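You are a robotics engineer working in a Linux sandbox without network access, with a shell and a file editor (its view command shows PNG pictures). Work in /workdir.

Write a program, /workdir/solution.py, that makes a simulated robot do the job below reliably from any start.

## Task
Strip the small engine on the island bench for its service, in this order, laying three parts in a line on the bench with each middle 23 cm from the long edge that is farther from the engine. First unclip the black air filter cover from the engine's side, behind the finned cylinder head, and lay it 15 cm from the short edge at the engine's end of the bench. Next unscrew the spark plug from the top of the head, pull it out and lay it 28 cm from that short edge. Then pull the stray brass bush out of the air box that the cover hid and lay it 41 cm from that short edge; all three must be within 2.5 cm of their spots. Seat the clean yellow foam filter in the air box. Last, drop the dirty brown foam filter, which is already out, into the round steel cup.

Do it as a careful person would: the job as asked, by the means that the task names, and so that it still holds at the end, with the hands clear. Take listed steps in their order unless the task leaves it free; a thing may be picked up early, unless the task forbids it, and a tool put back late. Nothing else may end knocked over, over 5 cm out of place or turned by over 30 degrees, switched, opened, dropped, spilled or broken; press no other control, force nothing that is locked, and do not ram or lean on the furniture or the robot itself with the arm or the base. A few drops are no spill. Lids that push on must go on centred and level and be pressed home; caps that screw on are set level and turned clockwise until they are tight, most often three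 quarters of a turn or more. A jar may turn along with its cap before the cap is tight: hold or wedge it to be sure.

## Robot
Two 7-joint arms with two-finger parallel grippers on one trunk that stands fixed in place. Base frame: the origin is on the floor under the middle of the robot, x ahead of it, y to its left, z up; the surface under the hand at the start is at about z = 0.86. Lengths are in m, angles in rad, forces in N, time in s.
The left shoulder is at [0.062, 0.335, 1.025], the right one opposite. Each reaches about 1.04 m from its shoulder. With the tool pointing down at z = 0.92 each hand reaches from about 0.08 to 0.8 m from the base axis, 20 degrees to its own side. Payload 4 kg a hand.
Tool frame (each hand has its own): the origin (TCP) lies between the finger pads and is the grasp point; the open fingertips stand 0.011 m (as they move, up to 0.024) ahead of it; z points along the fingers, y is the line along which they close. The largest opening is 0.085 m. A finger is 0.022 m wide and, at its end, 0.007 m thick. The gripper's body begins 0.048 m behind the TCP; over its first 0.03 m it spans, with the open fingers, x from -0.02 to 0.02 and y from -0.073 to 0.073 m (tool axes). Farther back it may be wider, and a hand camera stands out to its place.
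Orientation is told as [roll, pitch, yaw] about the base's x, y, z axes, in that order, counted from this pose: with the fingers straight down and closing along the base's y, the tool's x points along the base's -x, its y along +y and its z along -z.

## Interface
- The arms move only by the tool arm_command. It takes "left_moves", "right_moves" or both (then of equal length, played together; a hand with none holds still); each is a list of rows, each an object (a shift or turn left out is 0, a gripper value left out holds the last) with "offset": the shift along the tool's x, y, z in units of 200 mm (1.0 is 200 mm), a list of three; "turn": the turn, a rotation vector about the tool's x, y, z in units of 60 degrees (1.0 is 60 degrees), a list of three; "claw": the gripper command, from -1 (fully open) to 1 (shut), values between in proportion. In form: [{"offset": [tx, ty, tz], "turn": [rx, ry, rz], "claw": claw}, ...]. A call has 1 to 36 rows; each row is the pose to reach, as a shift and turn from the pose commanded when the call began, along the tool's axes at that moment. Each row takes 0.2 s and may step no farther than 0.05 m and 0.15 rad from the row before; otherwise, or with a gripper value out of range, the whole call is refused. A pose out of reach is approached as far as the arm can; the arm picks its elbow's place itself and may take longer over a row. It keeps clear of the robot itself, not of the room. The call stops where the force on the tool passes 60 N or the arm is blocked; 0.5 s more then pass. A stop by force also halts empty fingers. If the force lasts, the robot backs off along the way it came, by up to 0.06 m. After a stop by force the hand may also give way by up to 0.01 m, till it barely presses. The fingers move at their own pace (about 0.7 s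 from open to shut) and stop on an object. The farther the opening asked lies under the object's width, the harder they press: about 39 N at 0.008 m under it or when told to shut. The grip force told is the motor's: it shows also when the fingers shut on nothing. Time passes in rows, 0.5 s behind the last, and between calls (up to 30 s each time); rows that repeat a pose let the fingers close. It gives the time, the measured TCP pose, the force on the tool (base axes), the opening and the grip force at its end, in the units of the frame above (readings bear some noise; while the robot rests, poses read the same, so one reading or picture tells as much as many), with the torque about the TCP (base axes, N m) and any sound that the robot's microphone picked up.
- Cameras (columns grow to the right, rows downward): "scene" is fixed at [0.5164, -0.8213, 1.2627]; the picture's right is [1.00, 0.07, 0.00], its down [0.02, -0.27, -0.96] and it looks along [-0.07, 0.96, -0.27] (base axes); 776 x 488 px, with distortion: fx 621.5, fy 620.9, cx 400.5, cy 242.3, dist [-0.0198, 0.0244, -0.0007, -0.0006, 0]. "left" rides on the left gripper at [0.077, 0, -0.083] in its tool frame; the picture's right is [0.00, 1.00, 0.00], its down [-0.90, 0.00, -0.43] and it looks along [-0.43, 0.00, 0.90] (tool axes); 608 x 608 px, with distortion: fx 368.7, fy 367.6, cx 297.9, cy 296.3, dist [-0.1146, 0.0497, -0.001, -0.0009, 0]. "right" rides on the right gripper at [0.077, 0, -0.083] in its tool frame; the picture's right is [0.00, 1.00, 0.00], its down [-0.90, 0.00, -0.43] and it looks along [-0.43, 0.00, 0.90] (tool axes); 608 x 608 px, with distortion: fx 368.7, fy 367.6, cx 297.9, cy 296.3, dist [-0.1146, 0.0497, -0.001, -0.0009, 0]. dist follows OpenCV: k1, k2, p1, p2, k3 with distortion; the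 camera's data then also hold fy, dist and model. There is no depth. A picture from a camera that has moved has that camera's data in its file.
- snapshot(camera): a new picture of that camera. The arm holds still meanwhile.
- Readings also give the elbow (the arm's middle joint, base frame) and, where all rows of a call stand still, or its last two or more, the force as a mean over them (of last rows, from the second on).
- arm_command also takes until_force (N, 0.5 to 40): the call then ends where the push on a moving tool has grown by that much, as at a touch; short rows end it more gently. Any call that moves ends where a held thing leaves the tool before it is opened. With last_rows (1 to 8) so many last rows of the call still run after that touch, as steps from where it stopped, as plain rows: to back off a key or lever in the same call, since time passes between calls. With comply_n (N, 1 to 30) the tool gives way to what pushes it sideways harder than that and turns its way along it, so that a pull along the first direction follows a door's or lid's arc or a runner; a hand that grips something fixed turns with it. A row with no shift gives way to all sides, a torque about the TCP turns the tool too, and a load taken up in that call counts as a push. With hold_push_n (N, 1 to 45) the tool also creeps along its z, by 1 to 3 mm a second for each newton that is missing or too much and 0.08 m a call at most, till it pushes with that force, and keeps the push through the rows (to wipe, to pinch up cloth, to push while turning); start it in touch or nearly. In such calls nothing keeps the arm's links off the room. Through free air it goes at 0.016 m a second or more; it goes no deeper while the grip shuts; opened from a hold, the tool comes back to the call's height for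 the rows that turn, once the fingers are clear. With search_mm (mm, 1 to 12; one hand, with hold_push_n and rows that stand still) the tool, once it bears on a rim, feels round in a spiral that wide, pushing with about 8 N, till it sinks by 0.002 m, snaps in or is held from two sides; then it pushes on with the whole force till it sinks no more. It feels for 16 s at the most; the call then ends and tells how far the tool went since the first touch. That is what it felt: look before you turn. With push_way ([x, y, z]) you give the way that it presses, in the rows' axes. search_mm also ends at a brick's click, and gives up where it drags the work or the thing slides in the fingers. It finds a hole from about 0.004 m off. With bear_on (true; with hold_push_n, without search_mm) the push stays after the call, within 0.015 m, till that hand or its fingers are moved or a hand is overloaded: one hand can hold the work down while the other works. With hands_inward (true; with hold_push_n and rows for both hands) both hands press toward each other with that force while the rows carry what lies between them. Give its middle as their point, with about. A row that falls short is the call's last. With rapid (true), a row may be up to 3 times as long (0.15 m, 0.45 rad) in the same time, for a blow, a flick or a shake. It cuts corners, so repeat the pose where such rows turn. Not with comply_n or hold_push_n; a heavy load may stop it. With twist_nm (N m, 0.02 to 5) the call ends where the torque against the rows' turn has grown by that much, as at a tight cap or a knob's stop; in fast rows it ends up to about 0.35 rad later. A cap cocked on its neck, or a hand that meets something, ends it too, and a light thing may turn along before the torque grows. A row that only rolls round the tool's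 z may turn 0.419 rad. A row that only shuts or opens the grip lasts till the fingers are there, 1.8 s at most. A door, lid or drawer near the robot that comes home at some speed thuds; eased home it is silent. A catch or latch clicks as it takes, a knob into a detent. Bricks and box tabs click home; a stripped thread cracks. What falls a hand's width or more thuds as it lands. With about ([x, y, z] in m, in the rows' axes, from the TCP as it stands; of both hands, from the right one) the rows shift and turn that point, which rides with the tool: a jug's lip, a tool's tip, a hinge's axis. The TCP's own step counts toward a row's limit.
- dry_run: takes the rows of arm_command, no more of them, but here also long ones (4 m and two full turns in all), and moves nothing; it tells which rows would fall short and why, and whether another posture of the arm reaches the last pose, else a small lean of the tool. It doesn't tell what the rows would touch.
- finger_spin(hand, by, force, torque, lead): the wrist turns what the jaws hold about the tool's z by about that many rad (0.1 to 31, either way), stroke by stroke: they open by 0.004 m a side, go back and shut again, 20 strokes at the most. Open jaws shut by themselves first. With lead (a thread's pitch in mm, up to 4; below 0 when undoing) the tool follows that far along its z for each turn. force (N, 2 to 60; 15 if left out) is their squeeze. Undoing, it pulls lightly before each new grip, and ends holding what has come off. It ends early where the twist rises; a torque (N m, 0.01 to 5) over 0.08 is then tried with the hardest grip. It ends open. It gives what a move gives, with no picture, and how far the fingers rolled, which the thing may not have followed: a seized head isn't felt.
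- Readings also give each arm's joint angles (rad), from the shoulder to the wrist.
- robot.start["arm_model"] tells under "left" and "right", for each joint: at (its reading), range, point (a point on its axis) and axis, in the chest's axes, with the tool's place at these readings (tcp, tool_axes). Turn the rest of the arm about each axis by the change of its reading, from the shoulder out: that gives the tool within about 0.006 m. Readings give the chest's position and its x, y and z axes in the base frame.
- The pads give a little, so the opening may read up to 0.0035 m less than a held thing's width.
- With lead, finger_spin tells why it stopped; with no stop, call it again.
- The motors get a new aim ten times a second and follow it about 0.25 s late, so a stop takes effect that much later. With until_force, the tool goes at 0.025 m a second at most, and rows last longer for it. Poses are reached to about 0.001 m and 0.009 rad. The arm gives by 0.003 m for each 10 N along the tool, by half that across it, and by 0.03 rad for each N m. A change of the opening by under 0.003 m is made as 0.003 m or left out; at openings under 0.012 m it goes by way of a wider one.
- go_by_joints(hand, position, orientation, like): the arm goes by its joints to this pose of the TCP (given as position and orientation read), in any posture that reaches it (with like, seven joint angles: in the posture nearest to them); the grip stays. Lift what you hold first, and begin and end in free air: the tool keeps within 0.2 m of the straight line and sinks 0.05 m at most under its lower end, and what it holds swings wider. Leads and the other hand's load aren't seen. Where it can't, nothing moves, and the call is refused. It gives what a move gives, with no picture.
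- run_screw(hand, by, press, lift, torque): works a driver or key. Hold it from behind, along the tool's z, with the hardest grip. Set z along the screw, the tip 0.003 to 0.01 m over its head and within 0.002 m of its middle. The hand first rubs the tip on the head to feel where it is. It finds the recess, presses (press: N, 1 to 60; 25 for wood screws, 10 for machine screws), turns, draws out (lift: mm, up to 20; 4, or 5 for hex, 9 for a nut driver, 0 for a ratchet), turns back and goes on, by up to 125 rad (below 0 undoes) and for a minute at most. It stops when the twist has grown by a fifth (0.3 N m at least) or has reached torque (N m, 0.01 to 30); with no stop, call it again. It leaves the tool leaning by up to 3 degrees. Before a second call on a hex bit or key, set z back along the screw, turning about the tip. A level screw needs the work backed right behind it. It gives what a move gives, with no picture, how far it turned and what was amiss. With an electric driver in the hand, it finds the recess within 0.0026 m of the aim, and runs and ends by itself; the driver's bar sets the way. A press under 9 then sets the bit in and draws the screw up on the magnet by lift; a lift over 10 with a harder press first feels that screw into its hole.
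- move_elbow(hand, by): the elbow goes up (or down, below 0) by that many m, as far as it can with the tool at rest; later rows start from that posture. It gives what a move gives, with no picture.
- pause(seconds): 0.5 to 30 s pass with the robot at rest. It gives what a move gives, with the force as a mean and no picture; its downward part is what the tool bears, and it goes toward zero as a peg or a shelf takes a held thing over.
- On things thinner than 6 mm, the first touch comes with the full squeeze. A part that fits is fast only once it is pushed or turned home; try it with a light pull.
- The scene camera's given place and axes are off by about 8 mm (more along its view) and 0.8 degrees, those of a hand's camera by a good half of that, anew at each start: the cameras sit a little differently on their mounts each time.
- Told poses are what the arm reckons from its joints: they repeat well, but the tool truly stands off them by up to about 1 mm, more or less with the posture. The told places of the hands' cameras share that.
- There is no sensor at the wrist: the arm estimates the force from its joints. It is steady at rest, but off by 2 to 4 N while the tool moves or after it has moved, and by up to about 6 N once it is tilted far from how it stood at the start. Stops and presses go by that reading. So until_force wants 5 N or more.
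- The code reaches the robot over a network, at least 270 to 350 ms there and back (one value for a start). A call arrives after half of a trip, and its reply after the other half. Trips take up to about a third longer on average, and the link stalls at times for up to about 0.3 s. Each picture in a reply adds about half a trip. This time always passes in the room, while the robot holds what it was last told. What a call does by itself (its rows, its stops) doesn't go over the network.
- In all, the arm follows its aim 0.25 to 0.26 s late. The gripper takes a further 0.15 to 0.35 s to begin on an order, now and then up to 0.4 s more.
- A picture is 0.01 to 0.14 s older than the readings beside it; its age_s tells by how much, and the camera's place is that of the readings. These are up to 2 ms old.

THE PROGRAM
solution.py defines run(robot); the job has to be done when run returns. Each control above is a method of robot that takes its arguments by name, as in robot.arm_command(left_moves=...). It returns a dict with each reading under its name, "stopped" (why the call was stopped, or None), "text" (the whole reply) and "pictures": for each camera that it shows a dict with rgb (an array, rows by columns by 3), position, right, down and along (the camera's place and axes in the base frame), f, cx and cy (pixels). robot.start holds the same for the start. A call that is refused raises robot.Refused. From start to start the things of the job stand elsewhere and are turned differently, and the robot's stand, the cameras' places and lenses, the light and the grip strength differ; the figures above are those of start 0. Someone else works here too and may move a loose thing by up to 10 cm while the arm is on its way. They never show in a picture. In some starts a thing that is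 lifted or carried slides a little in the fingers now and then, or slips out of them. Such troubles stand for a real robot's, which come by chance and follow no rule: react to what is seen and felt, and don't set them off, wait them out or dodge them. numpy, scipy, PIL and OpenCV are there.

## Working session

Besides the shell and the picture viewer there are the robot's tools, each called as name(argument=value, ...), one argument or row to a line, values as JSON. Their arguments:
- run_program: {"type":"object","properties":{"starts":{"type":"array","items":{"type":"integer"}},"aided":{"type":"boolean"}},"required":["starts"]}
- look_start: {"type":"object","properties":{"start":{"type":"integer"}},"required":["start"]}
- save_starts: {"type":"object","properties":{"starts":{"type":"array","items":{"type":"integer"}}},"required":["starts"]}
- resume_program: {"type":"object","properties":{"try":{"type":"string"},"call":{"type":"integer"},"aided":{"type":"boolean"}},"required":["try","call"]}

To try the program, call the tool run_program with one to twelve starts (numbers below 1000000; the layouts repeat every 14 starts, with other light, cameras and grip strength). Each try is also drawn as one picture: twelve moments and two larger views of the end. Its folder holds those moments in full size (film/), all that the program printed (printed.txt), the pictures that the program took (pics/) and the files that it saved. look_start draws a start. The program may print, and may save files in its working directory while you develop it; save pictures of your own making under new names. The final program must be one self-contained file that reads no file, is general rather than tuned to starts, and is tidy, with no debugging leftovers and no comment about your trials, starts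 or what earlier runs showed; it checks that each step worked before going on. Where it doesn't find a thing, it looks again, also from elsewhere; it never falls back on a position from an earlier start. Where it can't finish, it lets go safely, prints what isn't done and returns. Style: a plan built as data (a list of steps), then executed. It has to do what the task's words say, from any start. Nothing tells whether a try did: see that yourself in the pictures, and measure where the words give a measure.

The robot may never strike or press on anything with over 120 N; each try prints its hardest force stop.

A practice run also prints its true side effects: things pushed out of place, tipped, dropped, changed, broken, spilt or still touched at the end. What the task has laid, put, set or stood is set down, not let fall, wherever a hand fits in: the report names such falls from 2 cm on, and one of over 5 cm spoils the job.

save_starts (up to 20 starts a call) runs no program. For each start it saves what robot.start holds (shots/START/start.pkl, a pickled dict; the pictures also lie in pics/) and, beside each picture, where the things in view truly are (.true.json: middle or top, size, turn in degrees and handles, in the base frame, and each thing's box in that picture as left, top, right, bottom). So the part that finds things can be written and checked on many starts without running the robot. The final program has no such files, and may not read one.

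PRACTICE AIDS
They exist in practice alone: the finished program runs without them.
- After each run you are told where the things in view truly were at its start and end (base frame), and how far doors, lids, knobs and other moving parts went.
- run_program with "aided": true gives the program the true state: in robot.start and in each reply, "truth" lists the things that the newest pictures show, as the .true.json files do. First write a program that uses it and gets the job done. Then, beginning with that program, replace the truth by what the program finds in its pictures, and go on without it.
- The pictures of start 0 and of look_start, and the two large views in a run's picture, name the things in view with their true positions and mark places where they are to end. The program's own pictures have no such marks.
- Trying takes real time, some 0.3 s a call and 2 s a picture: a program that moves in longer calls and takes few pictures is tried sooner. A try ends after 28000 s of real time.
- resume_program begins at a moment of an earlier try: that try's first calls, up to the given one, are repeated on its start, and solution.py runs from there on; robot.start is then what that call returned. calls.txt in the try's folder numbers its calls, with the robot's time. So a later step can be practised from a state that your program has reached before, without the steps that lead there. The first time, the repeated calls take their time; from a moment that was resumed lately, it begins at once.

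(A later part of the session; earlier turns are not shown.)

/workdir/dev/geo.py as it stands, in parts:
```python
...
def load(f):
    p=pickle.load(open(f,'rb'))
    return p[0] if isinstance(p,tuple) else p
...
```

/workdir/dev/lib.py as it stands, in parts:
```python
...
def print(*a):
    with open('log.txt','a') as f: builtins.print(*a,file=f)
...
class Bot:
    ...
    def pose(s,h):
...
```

run_program(
  starts=[5,6,7,9,10,13],
  aided=true,
)

```text
start 5: the program ran to its end; ended at 246 s after 153 calls; force stops 0; side effects: none; picture: runs/006_start5/film.png
truly, at the start (base frame, m): air filter cover middle [0.63, 0.355, 1.036], turned 0.0 degrees; island bench top top [1.1, 0.12, 0.86], turned 0.0 degrees; sooty spark plug middle [0.52, 0.32, 1.067], turned 0.0 degrees; new foam air filter middle [0.42, 0.1, 0.872]; engine air box top [0.63, 0.355, 0.989], turned 0.0 degrees; dirty foam air filter middle [0.82, -0.15, 0.872]; steel parts cup middle [0.447, -0.206, 0.885], turned -162.0 degrees; back left head bolt middle [0.476, 0.364, 1.051], turned to 240.0 degrees (shut 0.0, open 240.0); back right head bolt middle [0.564, 0.364, 1.051], turned to 240.0 degrees (shut 0.0, open 240.0); front left head bolt middle [0.476, 0.276, 1.051], turned to 150.0 degrees (shut 0.0, open 240.0)
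truly, at the end (base frame, m): air filter cover middle [0.45, -0.05, 0.876], turned 0.0 degrees; sooty spark plug middle [0.581, -0.043, 0.87], turned -127.0 degrees; bronze bush middle [0.71, -0.05, 0.866], turned 149.0 degrees; new foam air filter middle [0.628, 0.355, 1.001]; engine air box top [0.63, 0.355, 0.989], turned 0.0 degrees; dirty foam air filter middle [0.444, -0.207, 0.875]; steel parts cup middle [0.447, -0.206, 0.885], turned -162.0 degrees; back left head bolt middle [0.476, 0.364, 1.051], turned to 240.0 degrees (shut 0.0, open 240.0); front left head bolt middle [0.476, 0.276, 1.051], turned to 150.0 degrees (shut 0.0, open 240.0); back right head bolt middle [0.564, 0.364, 1.051], turned to 240.0 degrees (shut 0.0, open 240.0); engine flywheel middle [0.428, 0.32, 0.937], turned to 0.0 degrees (shut 0.0, open 360.0); front right head bolt middle [0.564, 0.276, 1.051], turned to 150.0 degrees (shut 0.0, open 240.0); oil filler cap middle [0.608, 0.265, 0.991], turned 0.0 degrees; hex nut middle [0.34, 0.255, 0.868], turned -180.0 degrees; nut bin middle [0.34, 0.22, 0.88], turned -180.0 degrees; combination wrench middle [0.671, 0.09, 0.864], turned 0.0 degrees
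truly, parts that move: back left head bolt turns from 0 (shut) to 240 (open) degrees: 240 at the start, 240 to 240 on the way, 240 at the end; back right head bolt turns from 0 (shut) to 240 (open) degrees: 240 at the start, 240 to 240 on the way, 240 at the end; front left head bolt turns from 0 (shut) to 240 (open) degrees: 150 at the start, 150 to 150 on the way, 150 at the end; front right head bolt turns from 0 (shut) to 240 (open) degrees: 150 at the start, 150 to 150 on the way, 150 at the end; engine flywheel turns from 0 (shut) to 360 (open) degrees: 0 at the start, 0 to 0 on the way, 0 at the end; front left wheel nut turns from 0 (shut) to 240 (open) degrees: 150 at the start, 150 to 150 on the way, 150 at the end; back left wheel nut turns from 0 (shut) to 240 (open) degrees: 240 at the start, 240 to 240 on the way, 240 at the end; front right wheel nut turns from 0 (shut) to 240 (open) degrees: 240 at the start, 240 to 240 on the way, 240 at the end

start 6: the program ran to its end; ended at 244 s after 153 calls; force stops 0; side effects: none; picture: runs/006_start6/film.png
truly, at the start (base frame, m): air filter cover middle [0.53, 0.305, 1.036], turned 0.0 degrees; island bench top top [1.0, 0.07, 0.86], turned 0.0 degrees; sooty spark plug middle [0.42, 0.27, 1.067], turned 0.0 degrees; new foam air filter middle [0.32, 0.05, 0.872]; engine air box top [0.53, 0.305, 0.989], turned 0.0 degrees; dirty foam air filter middle [0.72, -0.2, 0.872]; steel parts cup middle [0.571, -0.218, 0.885], turned 96.0 degrees; front left head bolt middle [0.376, 0.226, 1.051], turned to 150.0 degrees (shut 0.0, open 240.0); back left head bolt middle [0.376, 0.314, 1.051], turned to 240.0 degrees (shut 0.0, open 240.0); front right head bolt middle [0.464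, 0.226, 1.051], turned to 150.0 degrees (shut 0.0, open 240.0); back right head bolt middle [0.464, 0.314, 1.051], turned to 240.0 degrees (shut 0.0, open 240.0); engine flywheel middle [0.328, 0.27, 0.937], turned to 0.0 degrees (shut 0.0, open 360.0); oil filler cap middle [0.508, 0.215, 0.991], turned 0.0 degrees; nut bin middle [0.24, 0.17, 0.88], turned -180.0 degrees; hex nut middle [0.24, 0.205, 0.868], turned -180.0 degrees; hex nut middle [0.24, 0.172, 0.868], turned -160.0 degrees
truly, at the end (base frame, m): air filter cover middle [0.349, -0.1, 0.876], turned 0.0 degrees; sooty spark plug middle [0.474, -0.102, 0.87], turned 43.0 degrees; bronze bush middle [0.611, -0.1, 0.866], turned 142.0 degrees; new foam air filter middle [0.531, 0.305, 1.001]; engine air box top [0.53, 0.305, 0.989], turned 0.0 degrees; dirty foam air filter middle [0.571, -0.219, 0.875]; steel parts cup middle [0.571, -0.218, 0.885], turned 96.0 degrees; back left head bolt middle [0.376, 0.314, 1.051], turned to 240.0 degrees (shut 0.0, open 240.0); back right head bolt middle [0.464, 0.314, 1.051], turned to 240.0 degrees (shut 0.0, open 240.0); front left head bolt middle [0.376, 0.226, 1.051], turned to 150.0 degrees (shut 0.0, open 240.0); front right head bolt middle [0.464, 0.226, 1.051], turned to 150.0 degrees (shut 0.0, open 240.0); engine flywheel middle [0.328, 0.27, 0.937], turned to 0.0 degrees (shut 0.0, open 360.0); combination wrench middle [0.571, 0.04, 0.864], turned 0.0 degrees; oil filler cap middle [0.508, 0.215, 0.991], turned 0.0 degrees; combination wrench middle [0.579, 0.095, 0.865], turned 180.0 degrees; hex bar with a burr middle [0.83, -0.04, 0.865], turned -180.0 degrees
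truly, parts that move: front left head bolt turns from 0 (shut) to 240 (open) degrees: 150 at the start, 150 to 150 on the way, 150 at the end; back left head bolt turns from 0 (shut) to 240 (open) degrees: 240 at the start, 240 to 240 on the way, 240 at the end; front right head bolt turns from 0 (shut) to 240 (open) degrees: 150 at the start, 150 to 150 on the way, 150 at the end; back right head bolt turns from 0 (shut) to 240 (open) degrees: 240 at the start, 240 to 240 on the way, 240 at the end; engine flywheel turns from 0 (shut) to 360 (open) degrees: 0 at the start, 0 to 0 on the way, 0 at the end; front left wheel nut turns from 0 (shut) to 240 (open) degrees: 150 at the start, 150 to 150 on the way, 150 at the end; back left wheel nut turns from 0 (shut) to 240 (open) degrees: 240 at the start, 240 to 240 on the way, 240 at the end; front right wheel nut turns from 0 (shut) to 240 (open) degrees: 240 at the start, 240 to 240 on the way, 240 at the end

start 7: the program ran to its end; ended at 233 s after 153 calls; force stops 0; side effects: none; picture: runs/006_start7/film.png
truly, at the start (base frame, m): air filter cover middle [0.53, 0.355, 1.036], turned 0.0 degrees; island bench top top [1.0, 0.12, 0.86], turned 0.0 degrees; sooty spark plug middle [0.42, 0.32, 1.067], turned 0.0 degrees; new foam air filter middle [0.32, 0.1, 0.872]; engine air box top [0.53, 0.355, 0.989], turned 0.0 degrees; dirty foam air filter middle [0.72, -0.15, 0.872]; steel parts cup middle [0.537, -0.198, 0.885], turned -5.0 degrees; front left head bolt middle [0.376, 0.276, 1.051], turned to 150.0 degrees (shut 0.0, open 240.0); front right head bolt middle [0.464, 0.276, 1.051], turned to 150.0 degrees (shut 0.0, open 240.0); back left head bolt middle [0.376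, 0.364, 1.051], turned to 240.0 degrees (shut 0.0, open 240.0); back right head bolt middle [0.464, 0.364, 1.051], turned to 240.0 degrees (shut 0.0, open 240.0); oil filler cap middle [0.508, 0.265, 0.991], turned 0.0 degrees; engine flywheel middle [0.328, 0.32, 0.937], turned to 0.0 degrees (shut 0.0, open 360.0); nut bin middle [0.24, 0.22, 0.88], turned 180.0 degrees; hex nut middle [0.24, 0.189, 0.868], turned -140.0 degrees; hex nut middle [0.24, 0.222, 0.868], turned -160.0 degrees
truly, at the end (base frame, m): air filter cover middle [0.382, -0.005, 0.876], turned -1.0 degrees; sooty spark plug middle [0.482, -0.041, 0.87], turned -134.0 degrees; bronze bush middle [0.61, -0.05, 0.866], turned 145.0 degrees; new foam air filter middle [0.533, 0.355, 1.001]; engine air box top [0.53, 0.355, 0.989], turned 0.0 degrees; dirty foam air filter middle [0.537, -0.198, 0.875]; steel parts cup middle [0.537, -0.198, 0.885], turned -5.0 degrees; back left head bolt middle [0.376, 0.364, 1.051], turned to 240.0 degrees (shut 0.0, open 240.0); back right head bolt middle [0.464, 0.364, 1.051], turned to 240.0 degrees (shut 0.0, open 240.0); front right head bolt middle [0.464, 0.276, 1.051], turned to 150.0 degrees (shut 0.0, open 240.0); engine flywheel middle [0.328, 0.32, 0.937], turned to 0.0 degrees (shut 0.0, open 360.0); oil filler cap middle [0.508, 0.265, 0.991], turned 0.0 degrees; combination wrench middle [0.571, 0.09, 0.864], turned 0.0 degrees; hex nut middle [0.24, 0.255, 0.868], turned 180.0 degrees; combination wrench middle [0.579, 0.145, 0.865], turned 180.0 degrees; hex bar with a burr middle [0.83, 0.01, 0.865], turned 180.0 degrees
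truly, parts that move: front left head bolt turns from 0 (shut) to 240 (open) degrees: 150 at the start, 150 to 150 on the way, 150 at the end; front right head bolt turns from 0 (shut) to 240 (open) degrees: 150 at the start, 150 to 150 on the way, 150 at the end; back left head bolt turns from 0 (shut) to 240 (open) degrees: 240 at the start, 240 to 240 on the way, 240 at the end; back right head bolt turns from 0 (shut) to 240 (open) degrees: 240 at the start, 240 to 240 on the way, 240 at the end; engine flywheel turns from 0 (shut) to 360 (open) degrees: 0 at the start, 0 to 0 on the way, 0 at the end; front left wheel nut turns from 0 (shut) to 240 (open) degrees: 150 at the start, 150 to 150 on the way, 150 at the end; back left wheel nut turns from 0 (shut) to 240 (open) degrees: 240 at the start, 240 to 240 on the way, 240 at the end; front right wheel nut turns from 0 (shut) to 240 (open) degrees: 240 at the start, 240 to 240 on the way, 240 at the end

start 9: the program ran to its end; ended at 244 s after 153 calls; force stops 0; side effects: none; picture: runs/006_start9/film.png
truly, at the start (base frame, m): air filter cover middle [0.58, 0.405, 1.036], turned 0.0 degrees; island bench top top [1.05, 0.17, 0.86], turned 0.0 degrees; sooty spark plug middle [0.47, 0.37, 1.067], turned 0.0 degrees; new foam air filter middle [0.37, 0.15, 0.872]; engine air box top [0.58, 0.405, 0.989], turned 0.0 degrees; dirty foam air filter middle [0.77, -0.1, 0.872]; steel parts cup middle [0.619, -0.176, 0.885], turned -81.0 degrees; back left head bolt middle [0.426, 0.414, 1.051], turned to 240.0 degrees (shut 0.0, open 240.0); back right head bolt middle [0.514, 0.414, 1.051], turned to 240.0 degrees (shut 0.0, open 240.0); front left head bolt middle [0.426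, 0.326, 1.051], turned to 150.0 degrees (shut 0.0, open 240.0); engine flywheel middle [0.378, 0.37, 0.937], turned to 0.0 degrees (shut 0.0, open 360.0)
truly, at the end (base frame, m): air filter cover middle [0.401, 0.0, 0.876], turned 0.0 degrees; sooty spark plug middle [0.526, -0.005, 0.87], turned 55.0 degrees; bronze bush middle [0.66, -0.001, 0.866], turned 151.0 degrees; new foam air filter middle [0.584, 0.405, 1.001]; engine air box top [0.58, 0.405, 0.989], turned 0.0 degrees; dirty foam air filter middle [0.62, -0.175, 0.875]; steel parts cup middle [0.619, -0.176, 0.885], turned -81.0 degrees; back left head bolt middle [0.426, 0.414, 1.051], turned to 240.0 degrees (shut 0.0, open 240.0); front left head bolt middle [0.426, 0.326, 1.051], turned to 150.0 degrees (shut 0.0, open 240.0); back right head bolt middle [0.514, 0.414, 1.051], turned to 240.0 degrees (shut 0.0, open 240.0); front right head bolt middle [0.514, 0.326, 1.051], turned to 150.0 degrees (shut 0.0, open 240.0); engine flywheel middle [0.378, 0.37, 0.937], turned to 0.0 degrees (shut 0.0, open 360.0); oil filler cap middle [0.558, 0.315, 0.991], turned 0.0 degrees; hex nut middle [0.29, 0.305, 0.868], turned 180.0 degrees; combination wrench middle [0.621, 0.14, 0.864], turned 0.0 degrees; nut bin middle [0.29, 0.27, 0.88], turned 180.0 degrees
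truly, parts that move: back left head bolt turns from 0 (shut) to 240 (open) degrees: 240 at the start, 240 to 240 on the way, 240 at the end; back right head bolt turns from 0 (shut) to 240 (open) degrees: 240 at the start, 240 to 240 on the way, 240 at the end; front left head bolt turns from 0 (shut) to 240 (open) degrees: 150 at the start, 150 to 150 on the way, 150 at the end; engine flywheel turns from 0 (shut) to 360 (open) degrees: 0 at the start, 0 to 0 on the way, 0 at the end; front right head bolt turns from 0 (shut) to 240 (open) degrees: 150 at the start, 150 to 150 on the way, 150 at the end; front left wheel nut turns from 0 (shut) to 240 (open) degrees: 150 at the start, 150 to 150 on the way, 150 at the end; back left wheel nut turns from 0 (shut) to 240 (open) degrees: 240 at the start, 240 to 240 on the way, 240 at the end; front right wheel nut turns from 0 (shut) to 240 (open) degrees: 240 at the start, 240 to 240 on the way, 240 at the end

start 10: the program ran to its end; ended at 306 s after 191 calls; force stops 0; side effects: none; picture: runs/006_start10/film.png
truly, at the start (base frame, m): air filter cover middle [0.53, 0.355, 1.036], turned 0.0 degrees; island bench top top [1.0, 0.12, 0.86], turned 0.0 degrees; sooty spark plug middle [0.42, 0.32, 1.067], turned 0.0 degrees; new foam air filter middle [0.32, 0.1, 0.872]; engine air box top [0.53, 0.355, 0.989], turned 0.0 degrees; dirty foam air filter middle [0.72, -0.15, 0.872]; steel parts cup middle [0.335, -0.174, 0.885], turned -125.0 degrees; back left head bolt middle [0.376, 0.364, 1.051], turned to 240.0 degrees (shut 0.0, open 240.0); front left head bolt middle [0.376, 0.276, 1.051], turned to 150.0 degrees (shut 0.0, open 240.0); back right head bolt middle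 [0.464, 0.364, 1.051], turned to 240.0 degrees (shut 0.0, open 240.0); front right head bolt middle [0.464, 0.276, 1.051], turned to 150.0 degrees (shut 0.0, open 240.0); oil filler cap middle [0.508, 0.265, 0.991], turned 0.0 degrees; engine flywheel middle [0.328, 0.32, 0.937], turned to 0.0 degrees (shut 0.0, open 360.0)
truly, at the end (base frame, m): air filter cover middle [0.351, -0.05, 0.876], turned 0.0 degrees; island bench top top [1.0, 0.12, 0.86], turned 0.0 degrees; sooty spark plug middle [0.42, 0.32, 1.068], turned 44.0 degrees; bronze bush middle [0.609, -0.05, 0.866], turned 145.0 degrees; new foam air filter middle [0.527, 0.355, 1.001]; engine air box top [0.53, 0.355, 0.989], turned 0.0 degrees; dirty foam air filter middle [0.335, -0.174, 0.875]; steel parts cup middle [0.335, -0.174, 0.885], turned -125.0 degrees; back left head bolt middle [0.376, 0.364, 1.051], turned to 240.0 degrees (shut 0.0, open 240.0); back right head bolt middle [0.464, 0.364, 1.051], turned to 240.0 degrees (shut 0.0, open 240.0); front right head bolt middle [0.464, 0.276, 1.051], turned to 150.0 degrees (shut 0.0, open 240.0); engine flywheel middle [0.328, 0.32, 0.937], turned to 0.0 degrees (shut 0.0, open 360.0); oil filler cap middle [0.508, 0.265, 0.991], turned 0.0 degrees; hex nut middle [0.24, 0.255, 0.868], turned 180.0 degrees; combination wrench middle [0.571, 0.09, 0.864], turned 0.0 degrees; nut bin middle [0.24, 0.22, 0.88], turned 180.0 degrees
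truly, parts that move: back left head bolt turns from 0 (shut) to 240 (open) degrees: 240 at the start, 240 to 240 on the way, 240 at the end; front left head bolt turns from 0 (shut) to 240 (open) degrees: 150 at the start, 150 to 150 on the way, 150 at the end; back right head bolt turns from 0 (shut) to 240 (open) degrees: 240 at the start, 240 to 240 on the way, 240 at the end; front right head bolt turns from 0 (shut) to 240 (open) degrees: 150 at the start, 150 to 150 on the way, 150 at the end; engine flywheel turns from 0 (shut) to 360 (open) degrees: 0 at the start, 0 to 0 on the way, 0 at the end; front left wheel nut turns from 0 (shut) to 240 (open) degrees: 150 at the start, 150 to 150 on the way, 150 at the end; back left wheel nut turns from 0 (shut) to 240 (open) degrees: 240 at the start, 240 to 240 on the way, 240 at the end; grease gun lever turns from 0 (shut) to 14 (open) degrees: -0 at the start, -0 to -0 on the way, -0 at the end

start 13: the program ran to its end; ended at 234 s after 153 calls; force stops 0; side effects: none; picture: runs/006_start13/film.png
truly, at the start (base frame, m): air filter cover middle [0.53, 0.355, 1.036], turned 0.0 degrees; island bench top top [1.0, 0.12, 0.86], turned 0.0 degrees; sooty spark plug middle [0.42, 0.32, 1.067], turned 0.0 degrees; new foam air filter middle [0.32, 0.1, 0.872]; engine air box top [0.53, 0.355, 0.989], turned 0.0 degrees; dirty foam air filter middle [0.72, -0.15, 0.872]; steel parts cup middle [0.554, -0.183, 0.885], turned 132.0 degrees; front left head bolt middle [0.376, 0.276, 1.051], turned to 150.0 degrees (shut 0.0, open 240.0); front right head bolt middle [0.464, 0.276, 1.051], turned to 150.0 degrees (shut 0.0, open 240.0); back left head bolt middle [0.376, 0.364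, 1.051], turned to 240.0 degrees (shut 0.0, open 240.0); back right head bolt middle [0.464, 0.364, 1.051], turned to 240.0 degrees (shut 0.0, open 240.0); oil filler cap middle [0.508, 0.265, 0.991], turned 0.0 degrees; engine flywheel middle [0.328, 0.32, 0.937], turned to 0.0 degrees (shut 0.0, open 360.0); nut bin middle [0.24, 0.22, 0.88], turned -180.0 degrees; hex nut middle [0.24, 0.222, 0.868], turned -160.0 degrees; hex nut middle [0.24, 0.189, 0.868], turned -140.0 degrees
truly, at the end (base frame, m): air filter cover middle [0.35, -0.051, 0.876], turned 0.0 degrees; sooty spark plug middle [0.484, -0.044, 0.87], turned -133.0 degrees; bronze bush middle [0.61, -0.049, 0.866], turned 145.0 degrees; new foam air filter middle [0.531, 0.356, 1.001]; engine air box top [0.53, 0.355, 0.989], turned 0.0 degrees; dirty foam air filter middle [0.554, -0.183, 0.875]; steel parts cup middle [0.554, -0.183, 0.885], turned 132.0 degrees; back left head bolt middle [0.376, 0.364, 1.051], turned to 240.0 degrees (shut 0.0, open 240.0); back right head bolt middle [0.464, 0.364, 1.051], turned to 240.0 degrees (shut 0.0, open 240.0); front left head bolt middle [0.376, 0.276, 1.051], turned to 150.0 degrees (shut 0.0, open 240.0); front right head bolt middle [0.464, 0.276, 1.051], turned to 150.0 degrees (shut 0.0, open 240.0); engine flywheel middle [0.328, 0.32, 0.937], turned to 0.0 degrees (shut 0.0, open 360.0); oil filler cap middle [0.508, 0.265, 0.991], turned 0.0 degrees; combination wrench middle [0.571, 0.09, 0.864], turned 0.0 degrees; combination wrench middle [0.579, 0.145, 0.865], turned 180.0 degrees; hex bar with a burr middle [0.83, 0.01, 0.865], turned -180.0 degrees
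truly, parts that move: front left head bolt turns from 0 (shut) to 240 (open) degrees: 150 at the start, 150 to 150 on the way, 150 at the end; front right head bolt turns from 0 (shut) to 240 (open) degrees: 150 at the start, 150 to 150 on the way, 150 at the end; back left head bolt turns from 0 (shut) to 240 (open) degrees: 240 at the start, 240 to 240 on the way, 240 at the end; back right head bolt turns from 0 (shut) to 240 (open) degrees: 240 at the start, 240 to 240 on the way, 240 at the end; engine flywheel turns from 0 (shut) to 360 (open) degrees: 0 at the start, 0 to 0 on the way, 0 at the end; front left wheel nut turns from 0 (shut) to 240 (open) degrees: 150 at the start, 150 to 150 on the way, 150 at the end; back left wheel nut turns from 0 (shut) to 240 (open) degrees: 240 at the start, 240 to 240 on the way, 240 at the end; front right wheel nut turns from 0 (shut) to 240 (open) degrees: 240 at the start, 240 to 240 on the way, 240 at the end
```

```bash
cd /workdir; f(){ sed -E "s/q \[[^]]*\] el \[[^]]*\]//; s/'name': //" | cut -c1-330; }; sed -n 12,28p runs/006_start7/log.txt | f; echo; grep -E "^turn|^pull|plug_turn|^grip" runs/006_start10/log.txt | sed -n 3,28p | f; grep -h -E "heard|reach|left the|slid" runs/006_*/log.txt | grep -v "heard: pop'\]" | f
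```

```text
09_l5 {'air filter cover', 'centre': [0.53, 0.355, 1.036], 'yaw': 0.0, 'tilt': 0, 'foot_top_z': [1.02, 1.052]}
 t 42.9 p [0.5303, 0.3562, 1.0792] o [0.002, 0.002, 3.14] F [-2.5, 0.0, -0.2] T [-0.03, -0.21, -0.06] gap 0.0403 0.0  []
 t 44.3 p [0.53, 0.3544, 1.0586] o [0.002, 0.002, 3.14] F [-0.8, -0.8, 0.6] T [0.2, 0.07, 0.01] gap 0.0403 0.1  []
grip t 45.9 p [0.53, 0.3547, 1.0591] o [0.002, 0.002, 3.14] F [-0.7, -0.3, 0.2] T [0.23, 0.08, 0.01] gap 0.0122 41.1  []
10_cover_grip {'air filter cover', 'centre': [0.53, 0.355, 1.036], 'yaw': 0.0, 'tilt': 0, 'foot_top_z': [1.02, 1.052]}
 t 48.2 p [0.5298, 0.3549, 1.0798] o [0.002, 0.002, 3.14] F [-1.3, -0.8, -1.5] T [0.1, -0.1, -0.07] gap 0.0122 40.7  ['heard: pop']
 t 49.4 p [0.5299, 0.3545, 1.1199] o [0.002, 0.002, 3.14] F [-2.3, 0.0, -0.5] T [0.03, -0.18, -0.16] gap 0.0122 41.2  []
11_cover_up {'air filter cover', 'centre': [0.53, 0.355, 1.097], 'yaw': 0.0, 'tilt': 0, 'foot_top_z': [1.081, 1.113]}
 t 51.8 p [0.5304, 0.1551, 1.1202] o [0.0, 0.003, 3.142] F [-2.1, 0.1, -0.1] T [0.02, -0.13, 0.0] gap 0.0122 40.6  []
 t 54.4 p [0.3507, -0.0495, 0.9296] o [-0.003, 0.0, 3.142] F [-0.5, 0.3, 0.1] T [-0.04, 0.05, -0.02] gap 0.0 27.9  ['stopped in row 9 (left hand): the held thing left the tool; the commanded pose is now the measured one']
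12_cover_over {'air filter cover', 'centre': [0.382, -0.011, 0.876], 'yaw': 0.0, 'tilt': 0, 'foot_top_z': [0.86, 0.891]}
 t 55.9 p [0.3501, -0.0496, 0.9049] o [-0.002, -0.002, 3.142] F [-1.2, -2.1, 0.0] T [0.2, -0.06, -0.02] gap 0.0 27.8  []
 t 57.5 p [0.3501, -0.0495, 0.8951] o [-0.002, -0.002, 3.142] F [-2.3, 0.4, 0.5] T [0.0, -0.18, 0.04] gap 0.0 28.4  ["stopped in row 4 (left hand): the force on the tool changed by as much as was asked; the commanded pose now lies on the row's line, as far along as th"]
grip t 59.1 p [0.3501, -0.0496, 0.895] o [-0.002, -0.002, 3.142] F [-2.3, 0.3, -0.2] T [-0.03, -0.19, 0.03] gap 0.04 0.1  []
 t 60.5 p [0.3494, -0.051, 1.0006] o [0.0, 0.0, 3.142] F [-2.1, -1.0, 0.4] T [0.17, -0.15, -0.16] gap 0.04 0.0  []
13_cover_laid {'air filter cover', 'centre': [0.383, -0.004, 0.876], 'yaw': 0.0, 'tilt': 0, 'foot_top_z': [0.86, 0.891]}
 t 63.2 p [0.3506, 0.1002, 1.1402] o [0.0, 0.0, -3.14] F [-2.3, 1.3, 0.2] T [-0.29, -0.24, -0.04] gap 0.04 0.0  []

grip t 71.3 p [0.4197, 0.3206, 1.0755] o [0.005, 0.002, 2.095] F [-1.3, -0.9, -1.7] T [0.07, 0.23, 0.04] gap 0.0204 40.5  []
turn t 74.3 p [0.4197, 0.3191, 1.0757] o [0.001, 0.002, -2.098] F [-1.5, -4.0, -5.3] T [-0.19, 0.14, -0.04] gap 0.0204 41.1  []
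pull t 75.3 p [0.4198, 0.3192, 1.0757] o [0.001, 0.0, -2.098] F [-0.8, -4.1, -10.8] T [-0.08, -0.02, -0.05] gap 0.0204 40.7  []
15_plug_turn {'sooty spark plug', 'centre': [0.42, 0.32, 1.068], 'yaw': 120.0, 'tilt': 0, 'foot_top_z': [1.035, 1.1]}
grip t 78.7 p [0.4198, 0.3192, 1.0757] o [0.004, 0.002, -2.096] F [0.6, -0.7, -5.0] T [0.07, 0.03, -0.04] gap 0.0343 0.0  []
grip t 84.1 p [0.4195, 0.321, 1.0747] o [0.002, -0.007, 2.096] F [-0.6, -2.2, -5.6] T [0.2, 0.28, 0.06] gap 0.0204 41.1  []
turn t 87.1 p [0.4193, 0.3188, 1.0748] o [0.002, -0.005, -2.1] F [-1.0, -3.9, -2.2] T [-0.12, 0.52, -0.01] gap 0.0204 40.6  []
pull t 88.0 p [0.4193, 0.3188, 1.0748] o [0.002, -0.005, -2.1] F [1.6, -4.3, -8.1] T [-0.11, 0.37, 0.02] gap 0.0204 40.5  []
16_plug_turn {'sooty spark plug', 'centre': [0.42, 0.32, 1.068], 'yaw': -121.0, 'tilt': 0, 'foot_top_z': [1.035, 1.1]}
grip t 91.3 p [0.4193, 0.3187, 1.0748] o [0.002, -0.003, -2.1] F [2.7, 0.6, -2.1] T [0.05, 0.45, 0.01] gap 0.0343 0.0  []
grip t 96.6 p [0.4191, 0.3218, 1.0751] o [0.003, -0.004, 2.099] F [-0.6, -3.8, -0.9] T [0.33, 0.81, -0.07] gap 0.0204 40.5  []
turn t 99.6 p [0.4189, 0.3182, 1.0755] o [0.002, -0.004, -2.098] F [-2.2, -7.7, -2.7] T [-0.05, 0.27, -0.1] gap 0.0204 40.7  []
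pull t 100.6 p [0.4189, 0.3182, 1.0755] o [0.002, -0.005, -2.098] F [-3.1, -9.6, -6.4] T [0.07, 0.08, -0.11] gap 0.0204 40.8  []
17_plug_turn {'sooty spark plug', 'centre': [0.42, 0.32, 1.068], 'yaw': 0.0, 'tilt': 0, 'foot_top_z': [1.036, 1.101]}
grip t 103.9 p [0.4189, 0.3182, 1.0755] o [0.002, -0.004, -2.098] F [2.0, -0.1, -3.2] T [0.11, 0.25, -0.12] gap 0.0343 0.2  []
grip t 109.2 p [0.4185, 0.3226, 1.0745] o [-0.002, -0.002, 2.094] F [-6.5, -6.1, -2.1] T [0.25, 0.5, 0.04] gap 0.0204 40.9  []
turn t 112.2 p [0.4183, 0.3173, 1.0752] o [0.002, -0.005, -2.101] F [-7.2, -15.1, 0.3] T [0.27, 0.55, 0.09] gap 0.0204 40.8  []
pull t 113.2 p [0.4184, 0.3173, 1.0753] o [0.001, -0.009, -2.099] F [-6.2, -14.2, -6.2] T [0.04, 0.47, 0.1] gap 0.0204 40.6  []
18_plug_turn {'sooty spark plug', 'centre': [0.42, 0.32, 1.069], 'yaw': 120.0, 'tilt': 0, 'foot_top_z': [1.036, 1.101]}
grip t 117.0 p [0.4184, 0.3173, 1.0753] o [0.003, -0.009, -2.099] F [1.7, -1.8, -1.5] T [0.29, 0.42, 0.1] gap 0.0343 0.1  []
grip t 122.3 p [0.4175, 0.3245, 1.0753] o [-0.002, -0.004, 2.096] F [-13.2, -7.3, 0.1] T [0.14, 0.34, -0.12] gap 0.0208 40.7  []
turn t 125.3 p [0.4176, 0.3157, 1.0756] o [-0.002, -0.01, -2.105] F [-11.9, -19.9, 0.1] T [-0.03, 0.29, 0.03] gap 0.0204 41.0  []
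pull t 126.3 p [0.4176, 0.3158, 1.0757] o [-0.002, -0.012, -2.105] F [-10.8, -21.3, -4.1] T [-0.15, 0.3, 0.01] gap 0.0204 40.3  []
19_plug_turn {'sooty spark plug', 'centre': [0.42, 0.32, 1.069], 'yaw': 179.0, 'tilt': 0, 'foot_top_z': [1.036, 1.101]}
grip t 130.0 p [0.4177, 0.3158, 1.0757] o [-0.002, -0.012, -2.105] F [2.1, -0.1, -2.9] T [0.12, 0.22, 0.01] gap 0.0343 0.0  []
grip t 135.1 p [0.417, 0.3253, 1.0743] o [0.0, -0.004, 2.098] F [-17.9, -13.4, -0.8] T [0.24, 0.47, -0.21] gap 0.0208 40.9  []
 t 54.4 p [0.3507, -0.0495, 0.9296] o [-0.003, 0.0, 3.142] F [-0.5, 0.3, 0.1] T [-0.04, 0.05, -0.02] gap 0.0 27.9  ['stopped in row 9 (left hand): the held thing left the tool; the commanded pose is now the measured one']
```

```bash
cd /workdir; cat > dev/v1.py <<'E'
import math
import cv2
import numpy as np
from scipy.optimize import least_squares
from scipy.spatial.transform import Rotation

PI = math.pi
UP = np.array([0.0, 0.0, 1.0])
BENCH_Z = 0.86
HEAD_Z = BENCH_Z + 0.186

def turn_z(a):
    c, s = math.cos(a), math.sin(a)
    return np.array([[c, -s, 0], [s, c, 0], [0, 0, 1.0]])

def placed(pose, points):
    return np.asarray(points, float) @ turn_z(pose[2]).T + [pose[0], pose[1], 0]

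class View:
    def __init__(self, picture, mount, gap=None):
        self.pic, self.mount, self.gap = picture, mount, gap
        self.rgb = np.asarray(picture["rgb"], np.float32)
        self.told = np.array([picture[k] for k in ("right", "down", "along")], float)
        self.free = np.ones(self.rgb.shape[:2], np.uint8)
        if gap is not None:
            cx = picture["cx"]; 
            tip = 3100 * gap / 2 - 22 
            for s in (-1, 1):
                poly = [(cx + s * tip, 320), (cx + s * (tip + 85), 320), (cx + s * 330, 420), (cx + s * 330, 700), (cx, 700), (cx, 505), (cx + s * tip, 505)]
                cv2.fillPoly(self.free, [np.int32(poly)], 0)

    def frame(self, mount=None):
        m = self.mount if mount is None else mount
        axes = Rotation.from_rotvec(m[3:]).as_matrix() @ self.told
        return self.pic["position"] + m[:3] @ self.told, axes

    def project(self, points, mount=None):
        origin, axes = self.frame(mount)
        q = (np.asarray(points) - origin) @ axes.T
        depth = np.maximum(q[..., 2], 1e-3)
        x, y = np.clip(q[..., 0] / depth, -3, 3), np.clip(q[..., 1] / depth, -3, 3)
        k1, k2, p1, p2, k3 = self.pic["dist"]
        r = x * x + y * y
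        g = 1 + r * (k1 + r * (k2 + r * k3))
        u = x * g + 2 * p1 * x * y + p2 * (r + 2 * x * x)
        v = y * g + 2 * p2 * x * y + p1 * (r + 2 * y * y)
        return np.stack([self.pic["cx"] + self.pic["f"] * u, self.pic["cy"] + self.pic["fy"] * v], -1)

    def sample(self, uv):
        uv = uv.astype(np.float32)
        colour = cv2.remap(self.rgb, uv[..., 0], uv[..., 1], cv2.INTER_LINEAR, borderMode=cv2.BORDER_REPLICATE)
        return colour, cv2.remap(self.free, uv[..., 0], uv[..., 1], cv2.INTER_NEAREST) > 0

class TopView:
    def __init__(self, view, centre, half, z, cell):
        n = int(half / cell)
        self.cell, self.origin = cell, np.asarray(centre[:2]) - n * cell
        x, y = np.meshgrid(*(o + np.arange(2 * n + 1) * cell for o in self.origin), indexing="ij")
        self.points = np.stack([x, y, np.full(x.shape, z)], -1)
        self.rgb, self.seen = view.sample(view.project(self.points))

def segment(a, b, z, sign, step=0.004):
    a, b = np.array(a, float), np.array(b, float)
    n = max(2, int(np.linalg.norm(b - a) / step))
    t = (b - a) / np.linalg.norm(b - a)
    xy = a + np.outer((np.arange(n) + 0.5) / n, b - a)
    return np.column_stack([xy, np.tile([z, t[1], -t[0], 0, sign], (n, 1))])

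def rectangle(hx, hy, z, sign, at=(0, 0)):
    c = np.array([(-hx, -hy), (hx, -hy), (hx, hy), (-hx, hy)]) + at
    return np.vstack([segment(c[i - 1], c[i], z, sign) for i in range(4)])

def circle(r, z, sign, at=(0, 0), n=12):
    a = np.arange(n) * 2 * PI / n
    d = np.column_stack([np.cos(a), np.sin(a)])
    return np.column_stack([at + r * d, np.full(n, z), d, np.zeros(n), np.full(n, sign)])

def head_outline(h=0.06, zb=0.009, r=0.0037):
    return np.vstack([rectangle(h, h, HEAD_Z, 0)] + [circle(r, HEAD_Z + zb, -1, (x, y), 16) for x in (-0.044, 0.044) for y in (-0.044, 0.044)])
HEAD = head_outline()
CORNER = np.vstack([segment((0, 0.38), (0, 0.005), BENCH_Z, 1, 0.008), segment((0.005, 0), (0.5, 0), BENCH_Z, 1, 0.008)])

def search(view, outline, centre, span, yaws, cell=0.002):
    """best pose of a flat outline by its edges"""
    pad = int(np.abs(outline[:, :2]).max() * 1.42 / cell) + 2
    top = TopView(view, centre, span + pad * cell, outline[:, 2].mean(), cell)
    shade = cv2.GaussianBlur(np.log(top.rgb.mean(2) + 25), (0, 0), 1.0)
    gx, gy = np.gradient(shade)
    scale = cv2.erode(top.seen.astype(np.uint8), np.ones((5, 5))) / (np.hypot(gx, gy) + 0.04)
    gx, gy = gx * scale, gy * scale
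    n = len(shade) - 2 * pad
    best = (-np.inf, None)
    for yaw in yaws:
        score = np.zeros((n, n), np.float32)
        cells = np.round(outline[:, :3] @ turn_z(yaw).T / cell).astype(int) + pad
        for (i, j, _), (nx, ny, _), sign in zip(cells, outline[:, 3:6] @ turn_z(yaw).T, outline[:, 6]):
            a, b = gx[i:i + n, j:j + n], gy[i:i + n, j:j + n]
            across = a * nx + b * ny
            score += -sign * across if sign else np.abs(across) - np.abs(a * ny - b * nx)
        i, j = np.unravel_index(score.argmax(), score.shape)
        if score[i, j] / len(outline) > best[0]:
            best = (score[i, j] / len(outline), np.array([*top.points[i + pad, j + pad, :2], yaw]))
    return best

def trace(view, outline, pose, reach):
    points = placed(pose, outline[:, :3])
    out = outline[:, 3:6] @ turn_z(pose[2]).T
    uv = view.project(points)
    along = view.project(points + 1e-4 * np.cross(UP, out)) - uv
    normal = np.column_stack([along[:, 1], -along[:, 0]]) / (np.linalg.norm(along, axis=1)[:, None] + 1e-12)
    normal *= np.sign(((view.project(points + 1e-4 * out) - uv) * normal).sum(1))[:, None]
    steps = np.arange(-reach - 2, reach + 2.1, 0.5)
    colour, seen = view.sample(uv[:, None] + steps[:, None] * normal[:, None])
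    slope = np.gradient(cv2.GaussianBlur(colour, (7, 1), 1.2), axis=1)
    sign = outline[:, 6:7]
    edge = np.where(sign == 0, np.linalg.norm(slope, axis=2) / 3 ** 0.5, -sign * slope.mean(2))
    peak = (edge[:, 1:-1] >= edge[:, :-2]) & (edge[:, 1:-1] > edge[:, 2:])
    k = (peak * edge[:, 1:-1] / (1 + (steps[1:-1] / reach) ** 2 * 2)).argmax(1) + 1
    rows = np.arange(len(k))
    a, b, c = (edge[rows, k + d] for d in (-1, 0, 1))
    shift = steps[k] + 0.25 * (a - c) / np.minimum(a - 2 * b + c, -1e-6)
    ok = seen.all(1) & peak[rows, k - 1] & (b > 1.5)
    return ok, (uv + shift[:, None] * normal)[ok], normal[ok]
E
cat > dev/t1.py <<'E'
import sys,glob,pickle; sys.path.insert(0,'dev')
from v1 import *
import time
def T(t,n): return [x for x in t if x['name']==n][0]
runs=sorted(glob.glob('runs/00[56]_*'))
data=[]
for r in runs:
    mount=np.zeros(6); V=[]
    for tag in ('l0','l1','l2','l3','l5'):
        p,t=pickle.load(open(glob.glob(f'{r}/*_{tag}.pkl')[0],'rb')); V.append(View(p,mount,p['gap']))
    pl=np.array([*T(t,'sooty spark plug')['centre'][:2],0])
    t0=time.time(); s,e=search(V[0],HEAD,(0.5,0.32),0.22,np.arange(-0.3,0.31,0.06)); print(r,round(s,2),np.round(e-pl,4),round(time.time()-t0,2),end=' ')
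    poses=[]
    for v in V:
        s,q=search(v,HEAD,e,0.025,e[2]+np.array([-0.03,0,0.03]),0.001); poses.append(q); print(round(s,2),np.round((q-pl)*1000).astype(int),end='')
    print()
    data.append((V,poses,pl))
# geometry
for V,poses,pl in data:
    g=np.array([0.06,0.009,0.0037]); x=np.r_[np.zeros(6),g]
    for it,reach in enumerate((6,4,3,2)):
        O=head_outline(*x[6:]); O0=len(O)
        M=[trace(v,O,q if it==0 else pl,reach) for v,q in zip(V,poses)]
        def geo(g):
            o=O.copy(); nb=64; o[:-nb,:2]*=g[0]/x[6]; o[-nb:,2]=HEAD_Z+g[1]; o[-nb:,:2]+=o[-nb:,3:5]*(g[2]-x[8]); return o
        def res(y):
            o=geo(y[6:]); P=placed(pl,o[:,:3])
            return np.concatenate([((v.project(P[ok],y[:6])-uv)*n).sum(1) for v,(ok,uv,n) in zip(V,M)])
        s=least_squares(res,x,loss='cauchy',f_scale=0.7,x_scale=0.001); x=s.x; V[0].mount[:]=x[:6]
    print(np.round(x*1000,2),'med res',np.round(np.median(np.abs(s.fun)),2),len(s.fun))
E
python3 dev/t1.py
```

```text
runs/005_start1 0.48 [0.01  0.004 0.   ] 0.26 0.43 [11  3  0]0.43 [ -2  10 -30]0.41 [  5 -14   0]0.44 [ 14   3 -30]0.21 [12  8  0]
runs/005_start2 0.7 [0.004 0.    0.   ] 0.26 0.68 [4 0 0]0.46 [1 4 0]0.51 [-1 -2  0]0.43 [ 2 -1  0]0.23 [13 -1  0]
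runs/005_start3 0.45 [ 0.    -0.002  0.   ] 0.26 0.46 [ 0 -1  0]0.38 [-1  0  0]0.47 [-3  0  0]0.41 [4 2 0]0.24 [  5  -1 -30]
runs/005_start4 0.58 [ 0.002 -0.004  0.   ] 0.26 0.52 [ 2 -5  0]0.41 [  3   3 -30]0.4 [ -3  -6 -30]0.41 [ 8 -4  0]0.25 [ 6 -5  0]
runs/006_start10 0.57 [ 0.    -0.006  0.   ] 0.26 0.58 [ 0 -5  0]0.35 [  2   3 -30]0.4 [-6  0  0]0.45 [ 5 -4  0]0.25 [ 5 -4  0]
runs/006_start13 0.54 [0.002 0.006 0.   ] 0.27 0.46 [2 5 0]0.43 [ -3   4 -30]0.44 [  4  -2 -30]0.47 [  3   5 -30]0.15 [ 1 10  0]
runs/006_start5 0.67 [ 0.    -0.002  0.   ] 0.27 0.7 [ 0 -1  0]0.39 [-1 -4  0]0.45 [0 0 0]0.45 [5 2 0]0.2 [ 8 -3  0]
runs/006_start6 0.5 [-0.004  0.002  0.   ] 0.27 0.38 [-4  2  0]0.39 [  0  -1 -30]0.37 [ -1  -3 -30]0.35 [-6  5  0]0.15 [-15   5 -30]
runs/006_start7 0.56 [0.002 0.012 0.   ] 0.27 0.53 [ 3 11  0]0.41 [ -6   3 -30]0.38 [ 11  -2 -30]0.43 [ 7 10  0]0.17 [  5  11 -30]
runs/006_start9 0.56 [-0.002 -0.004  0.   ] 0.27 0.56 [-2 -3  0]0.41 [ 2 -6  0]0.44 [-1  3  0]0.45 [3 0 0]0.23 [-6 -3  0]
[ 4.47  6.33  7.26  8.55  4.38  6.68 60.29  9.8   3.58] med res 0.5 791
[-2.    2.29 -4.03  8.95 -7.57  3.51 60.21  9.62  3.56] med res 0.29 822
[ -1.23   5.    -1.18 -13.77  -1.23   6.68  59.92  10.76   3.47] med res 0.8 784
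[-2.18  3.89  4.01 -5.47  8.61 -9.62 59.88  9.26  3.71] med res 0.63 794
[-2.64  1.49  0.   -2.13  8.38 -0.73 60.09 10.22  3.49] med res 0.7 819
[ 4.21  1.95  7.04 -3.55 -4.51  9.1  60.21  9.95  3.56] med res 0.28 783
[ 4.610e+00  1.640e+00 -1.180e+00 -4.180e+00  1.831e+01  5.000e-02
  6.006e+01  8.550e+00  3.660e+00] med res 0.79 789
[ 1.8  -3.52 11.75 -3.6  -0.68 -3.6  60.29  9.88  3.6 ] med res 0.63 740
[ 8.31 -2.81  0.71 18.07 -8.82 -7.25 60.85 11.21  3.57] med res 0.67 715
[ 0.63 -2.63 -3.94  4.29 13.19  0.12 60.26  9.88  3.52] med res 0.5 816
```

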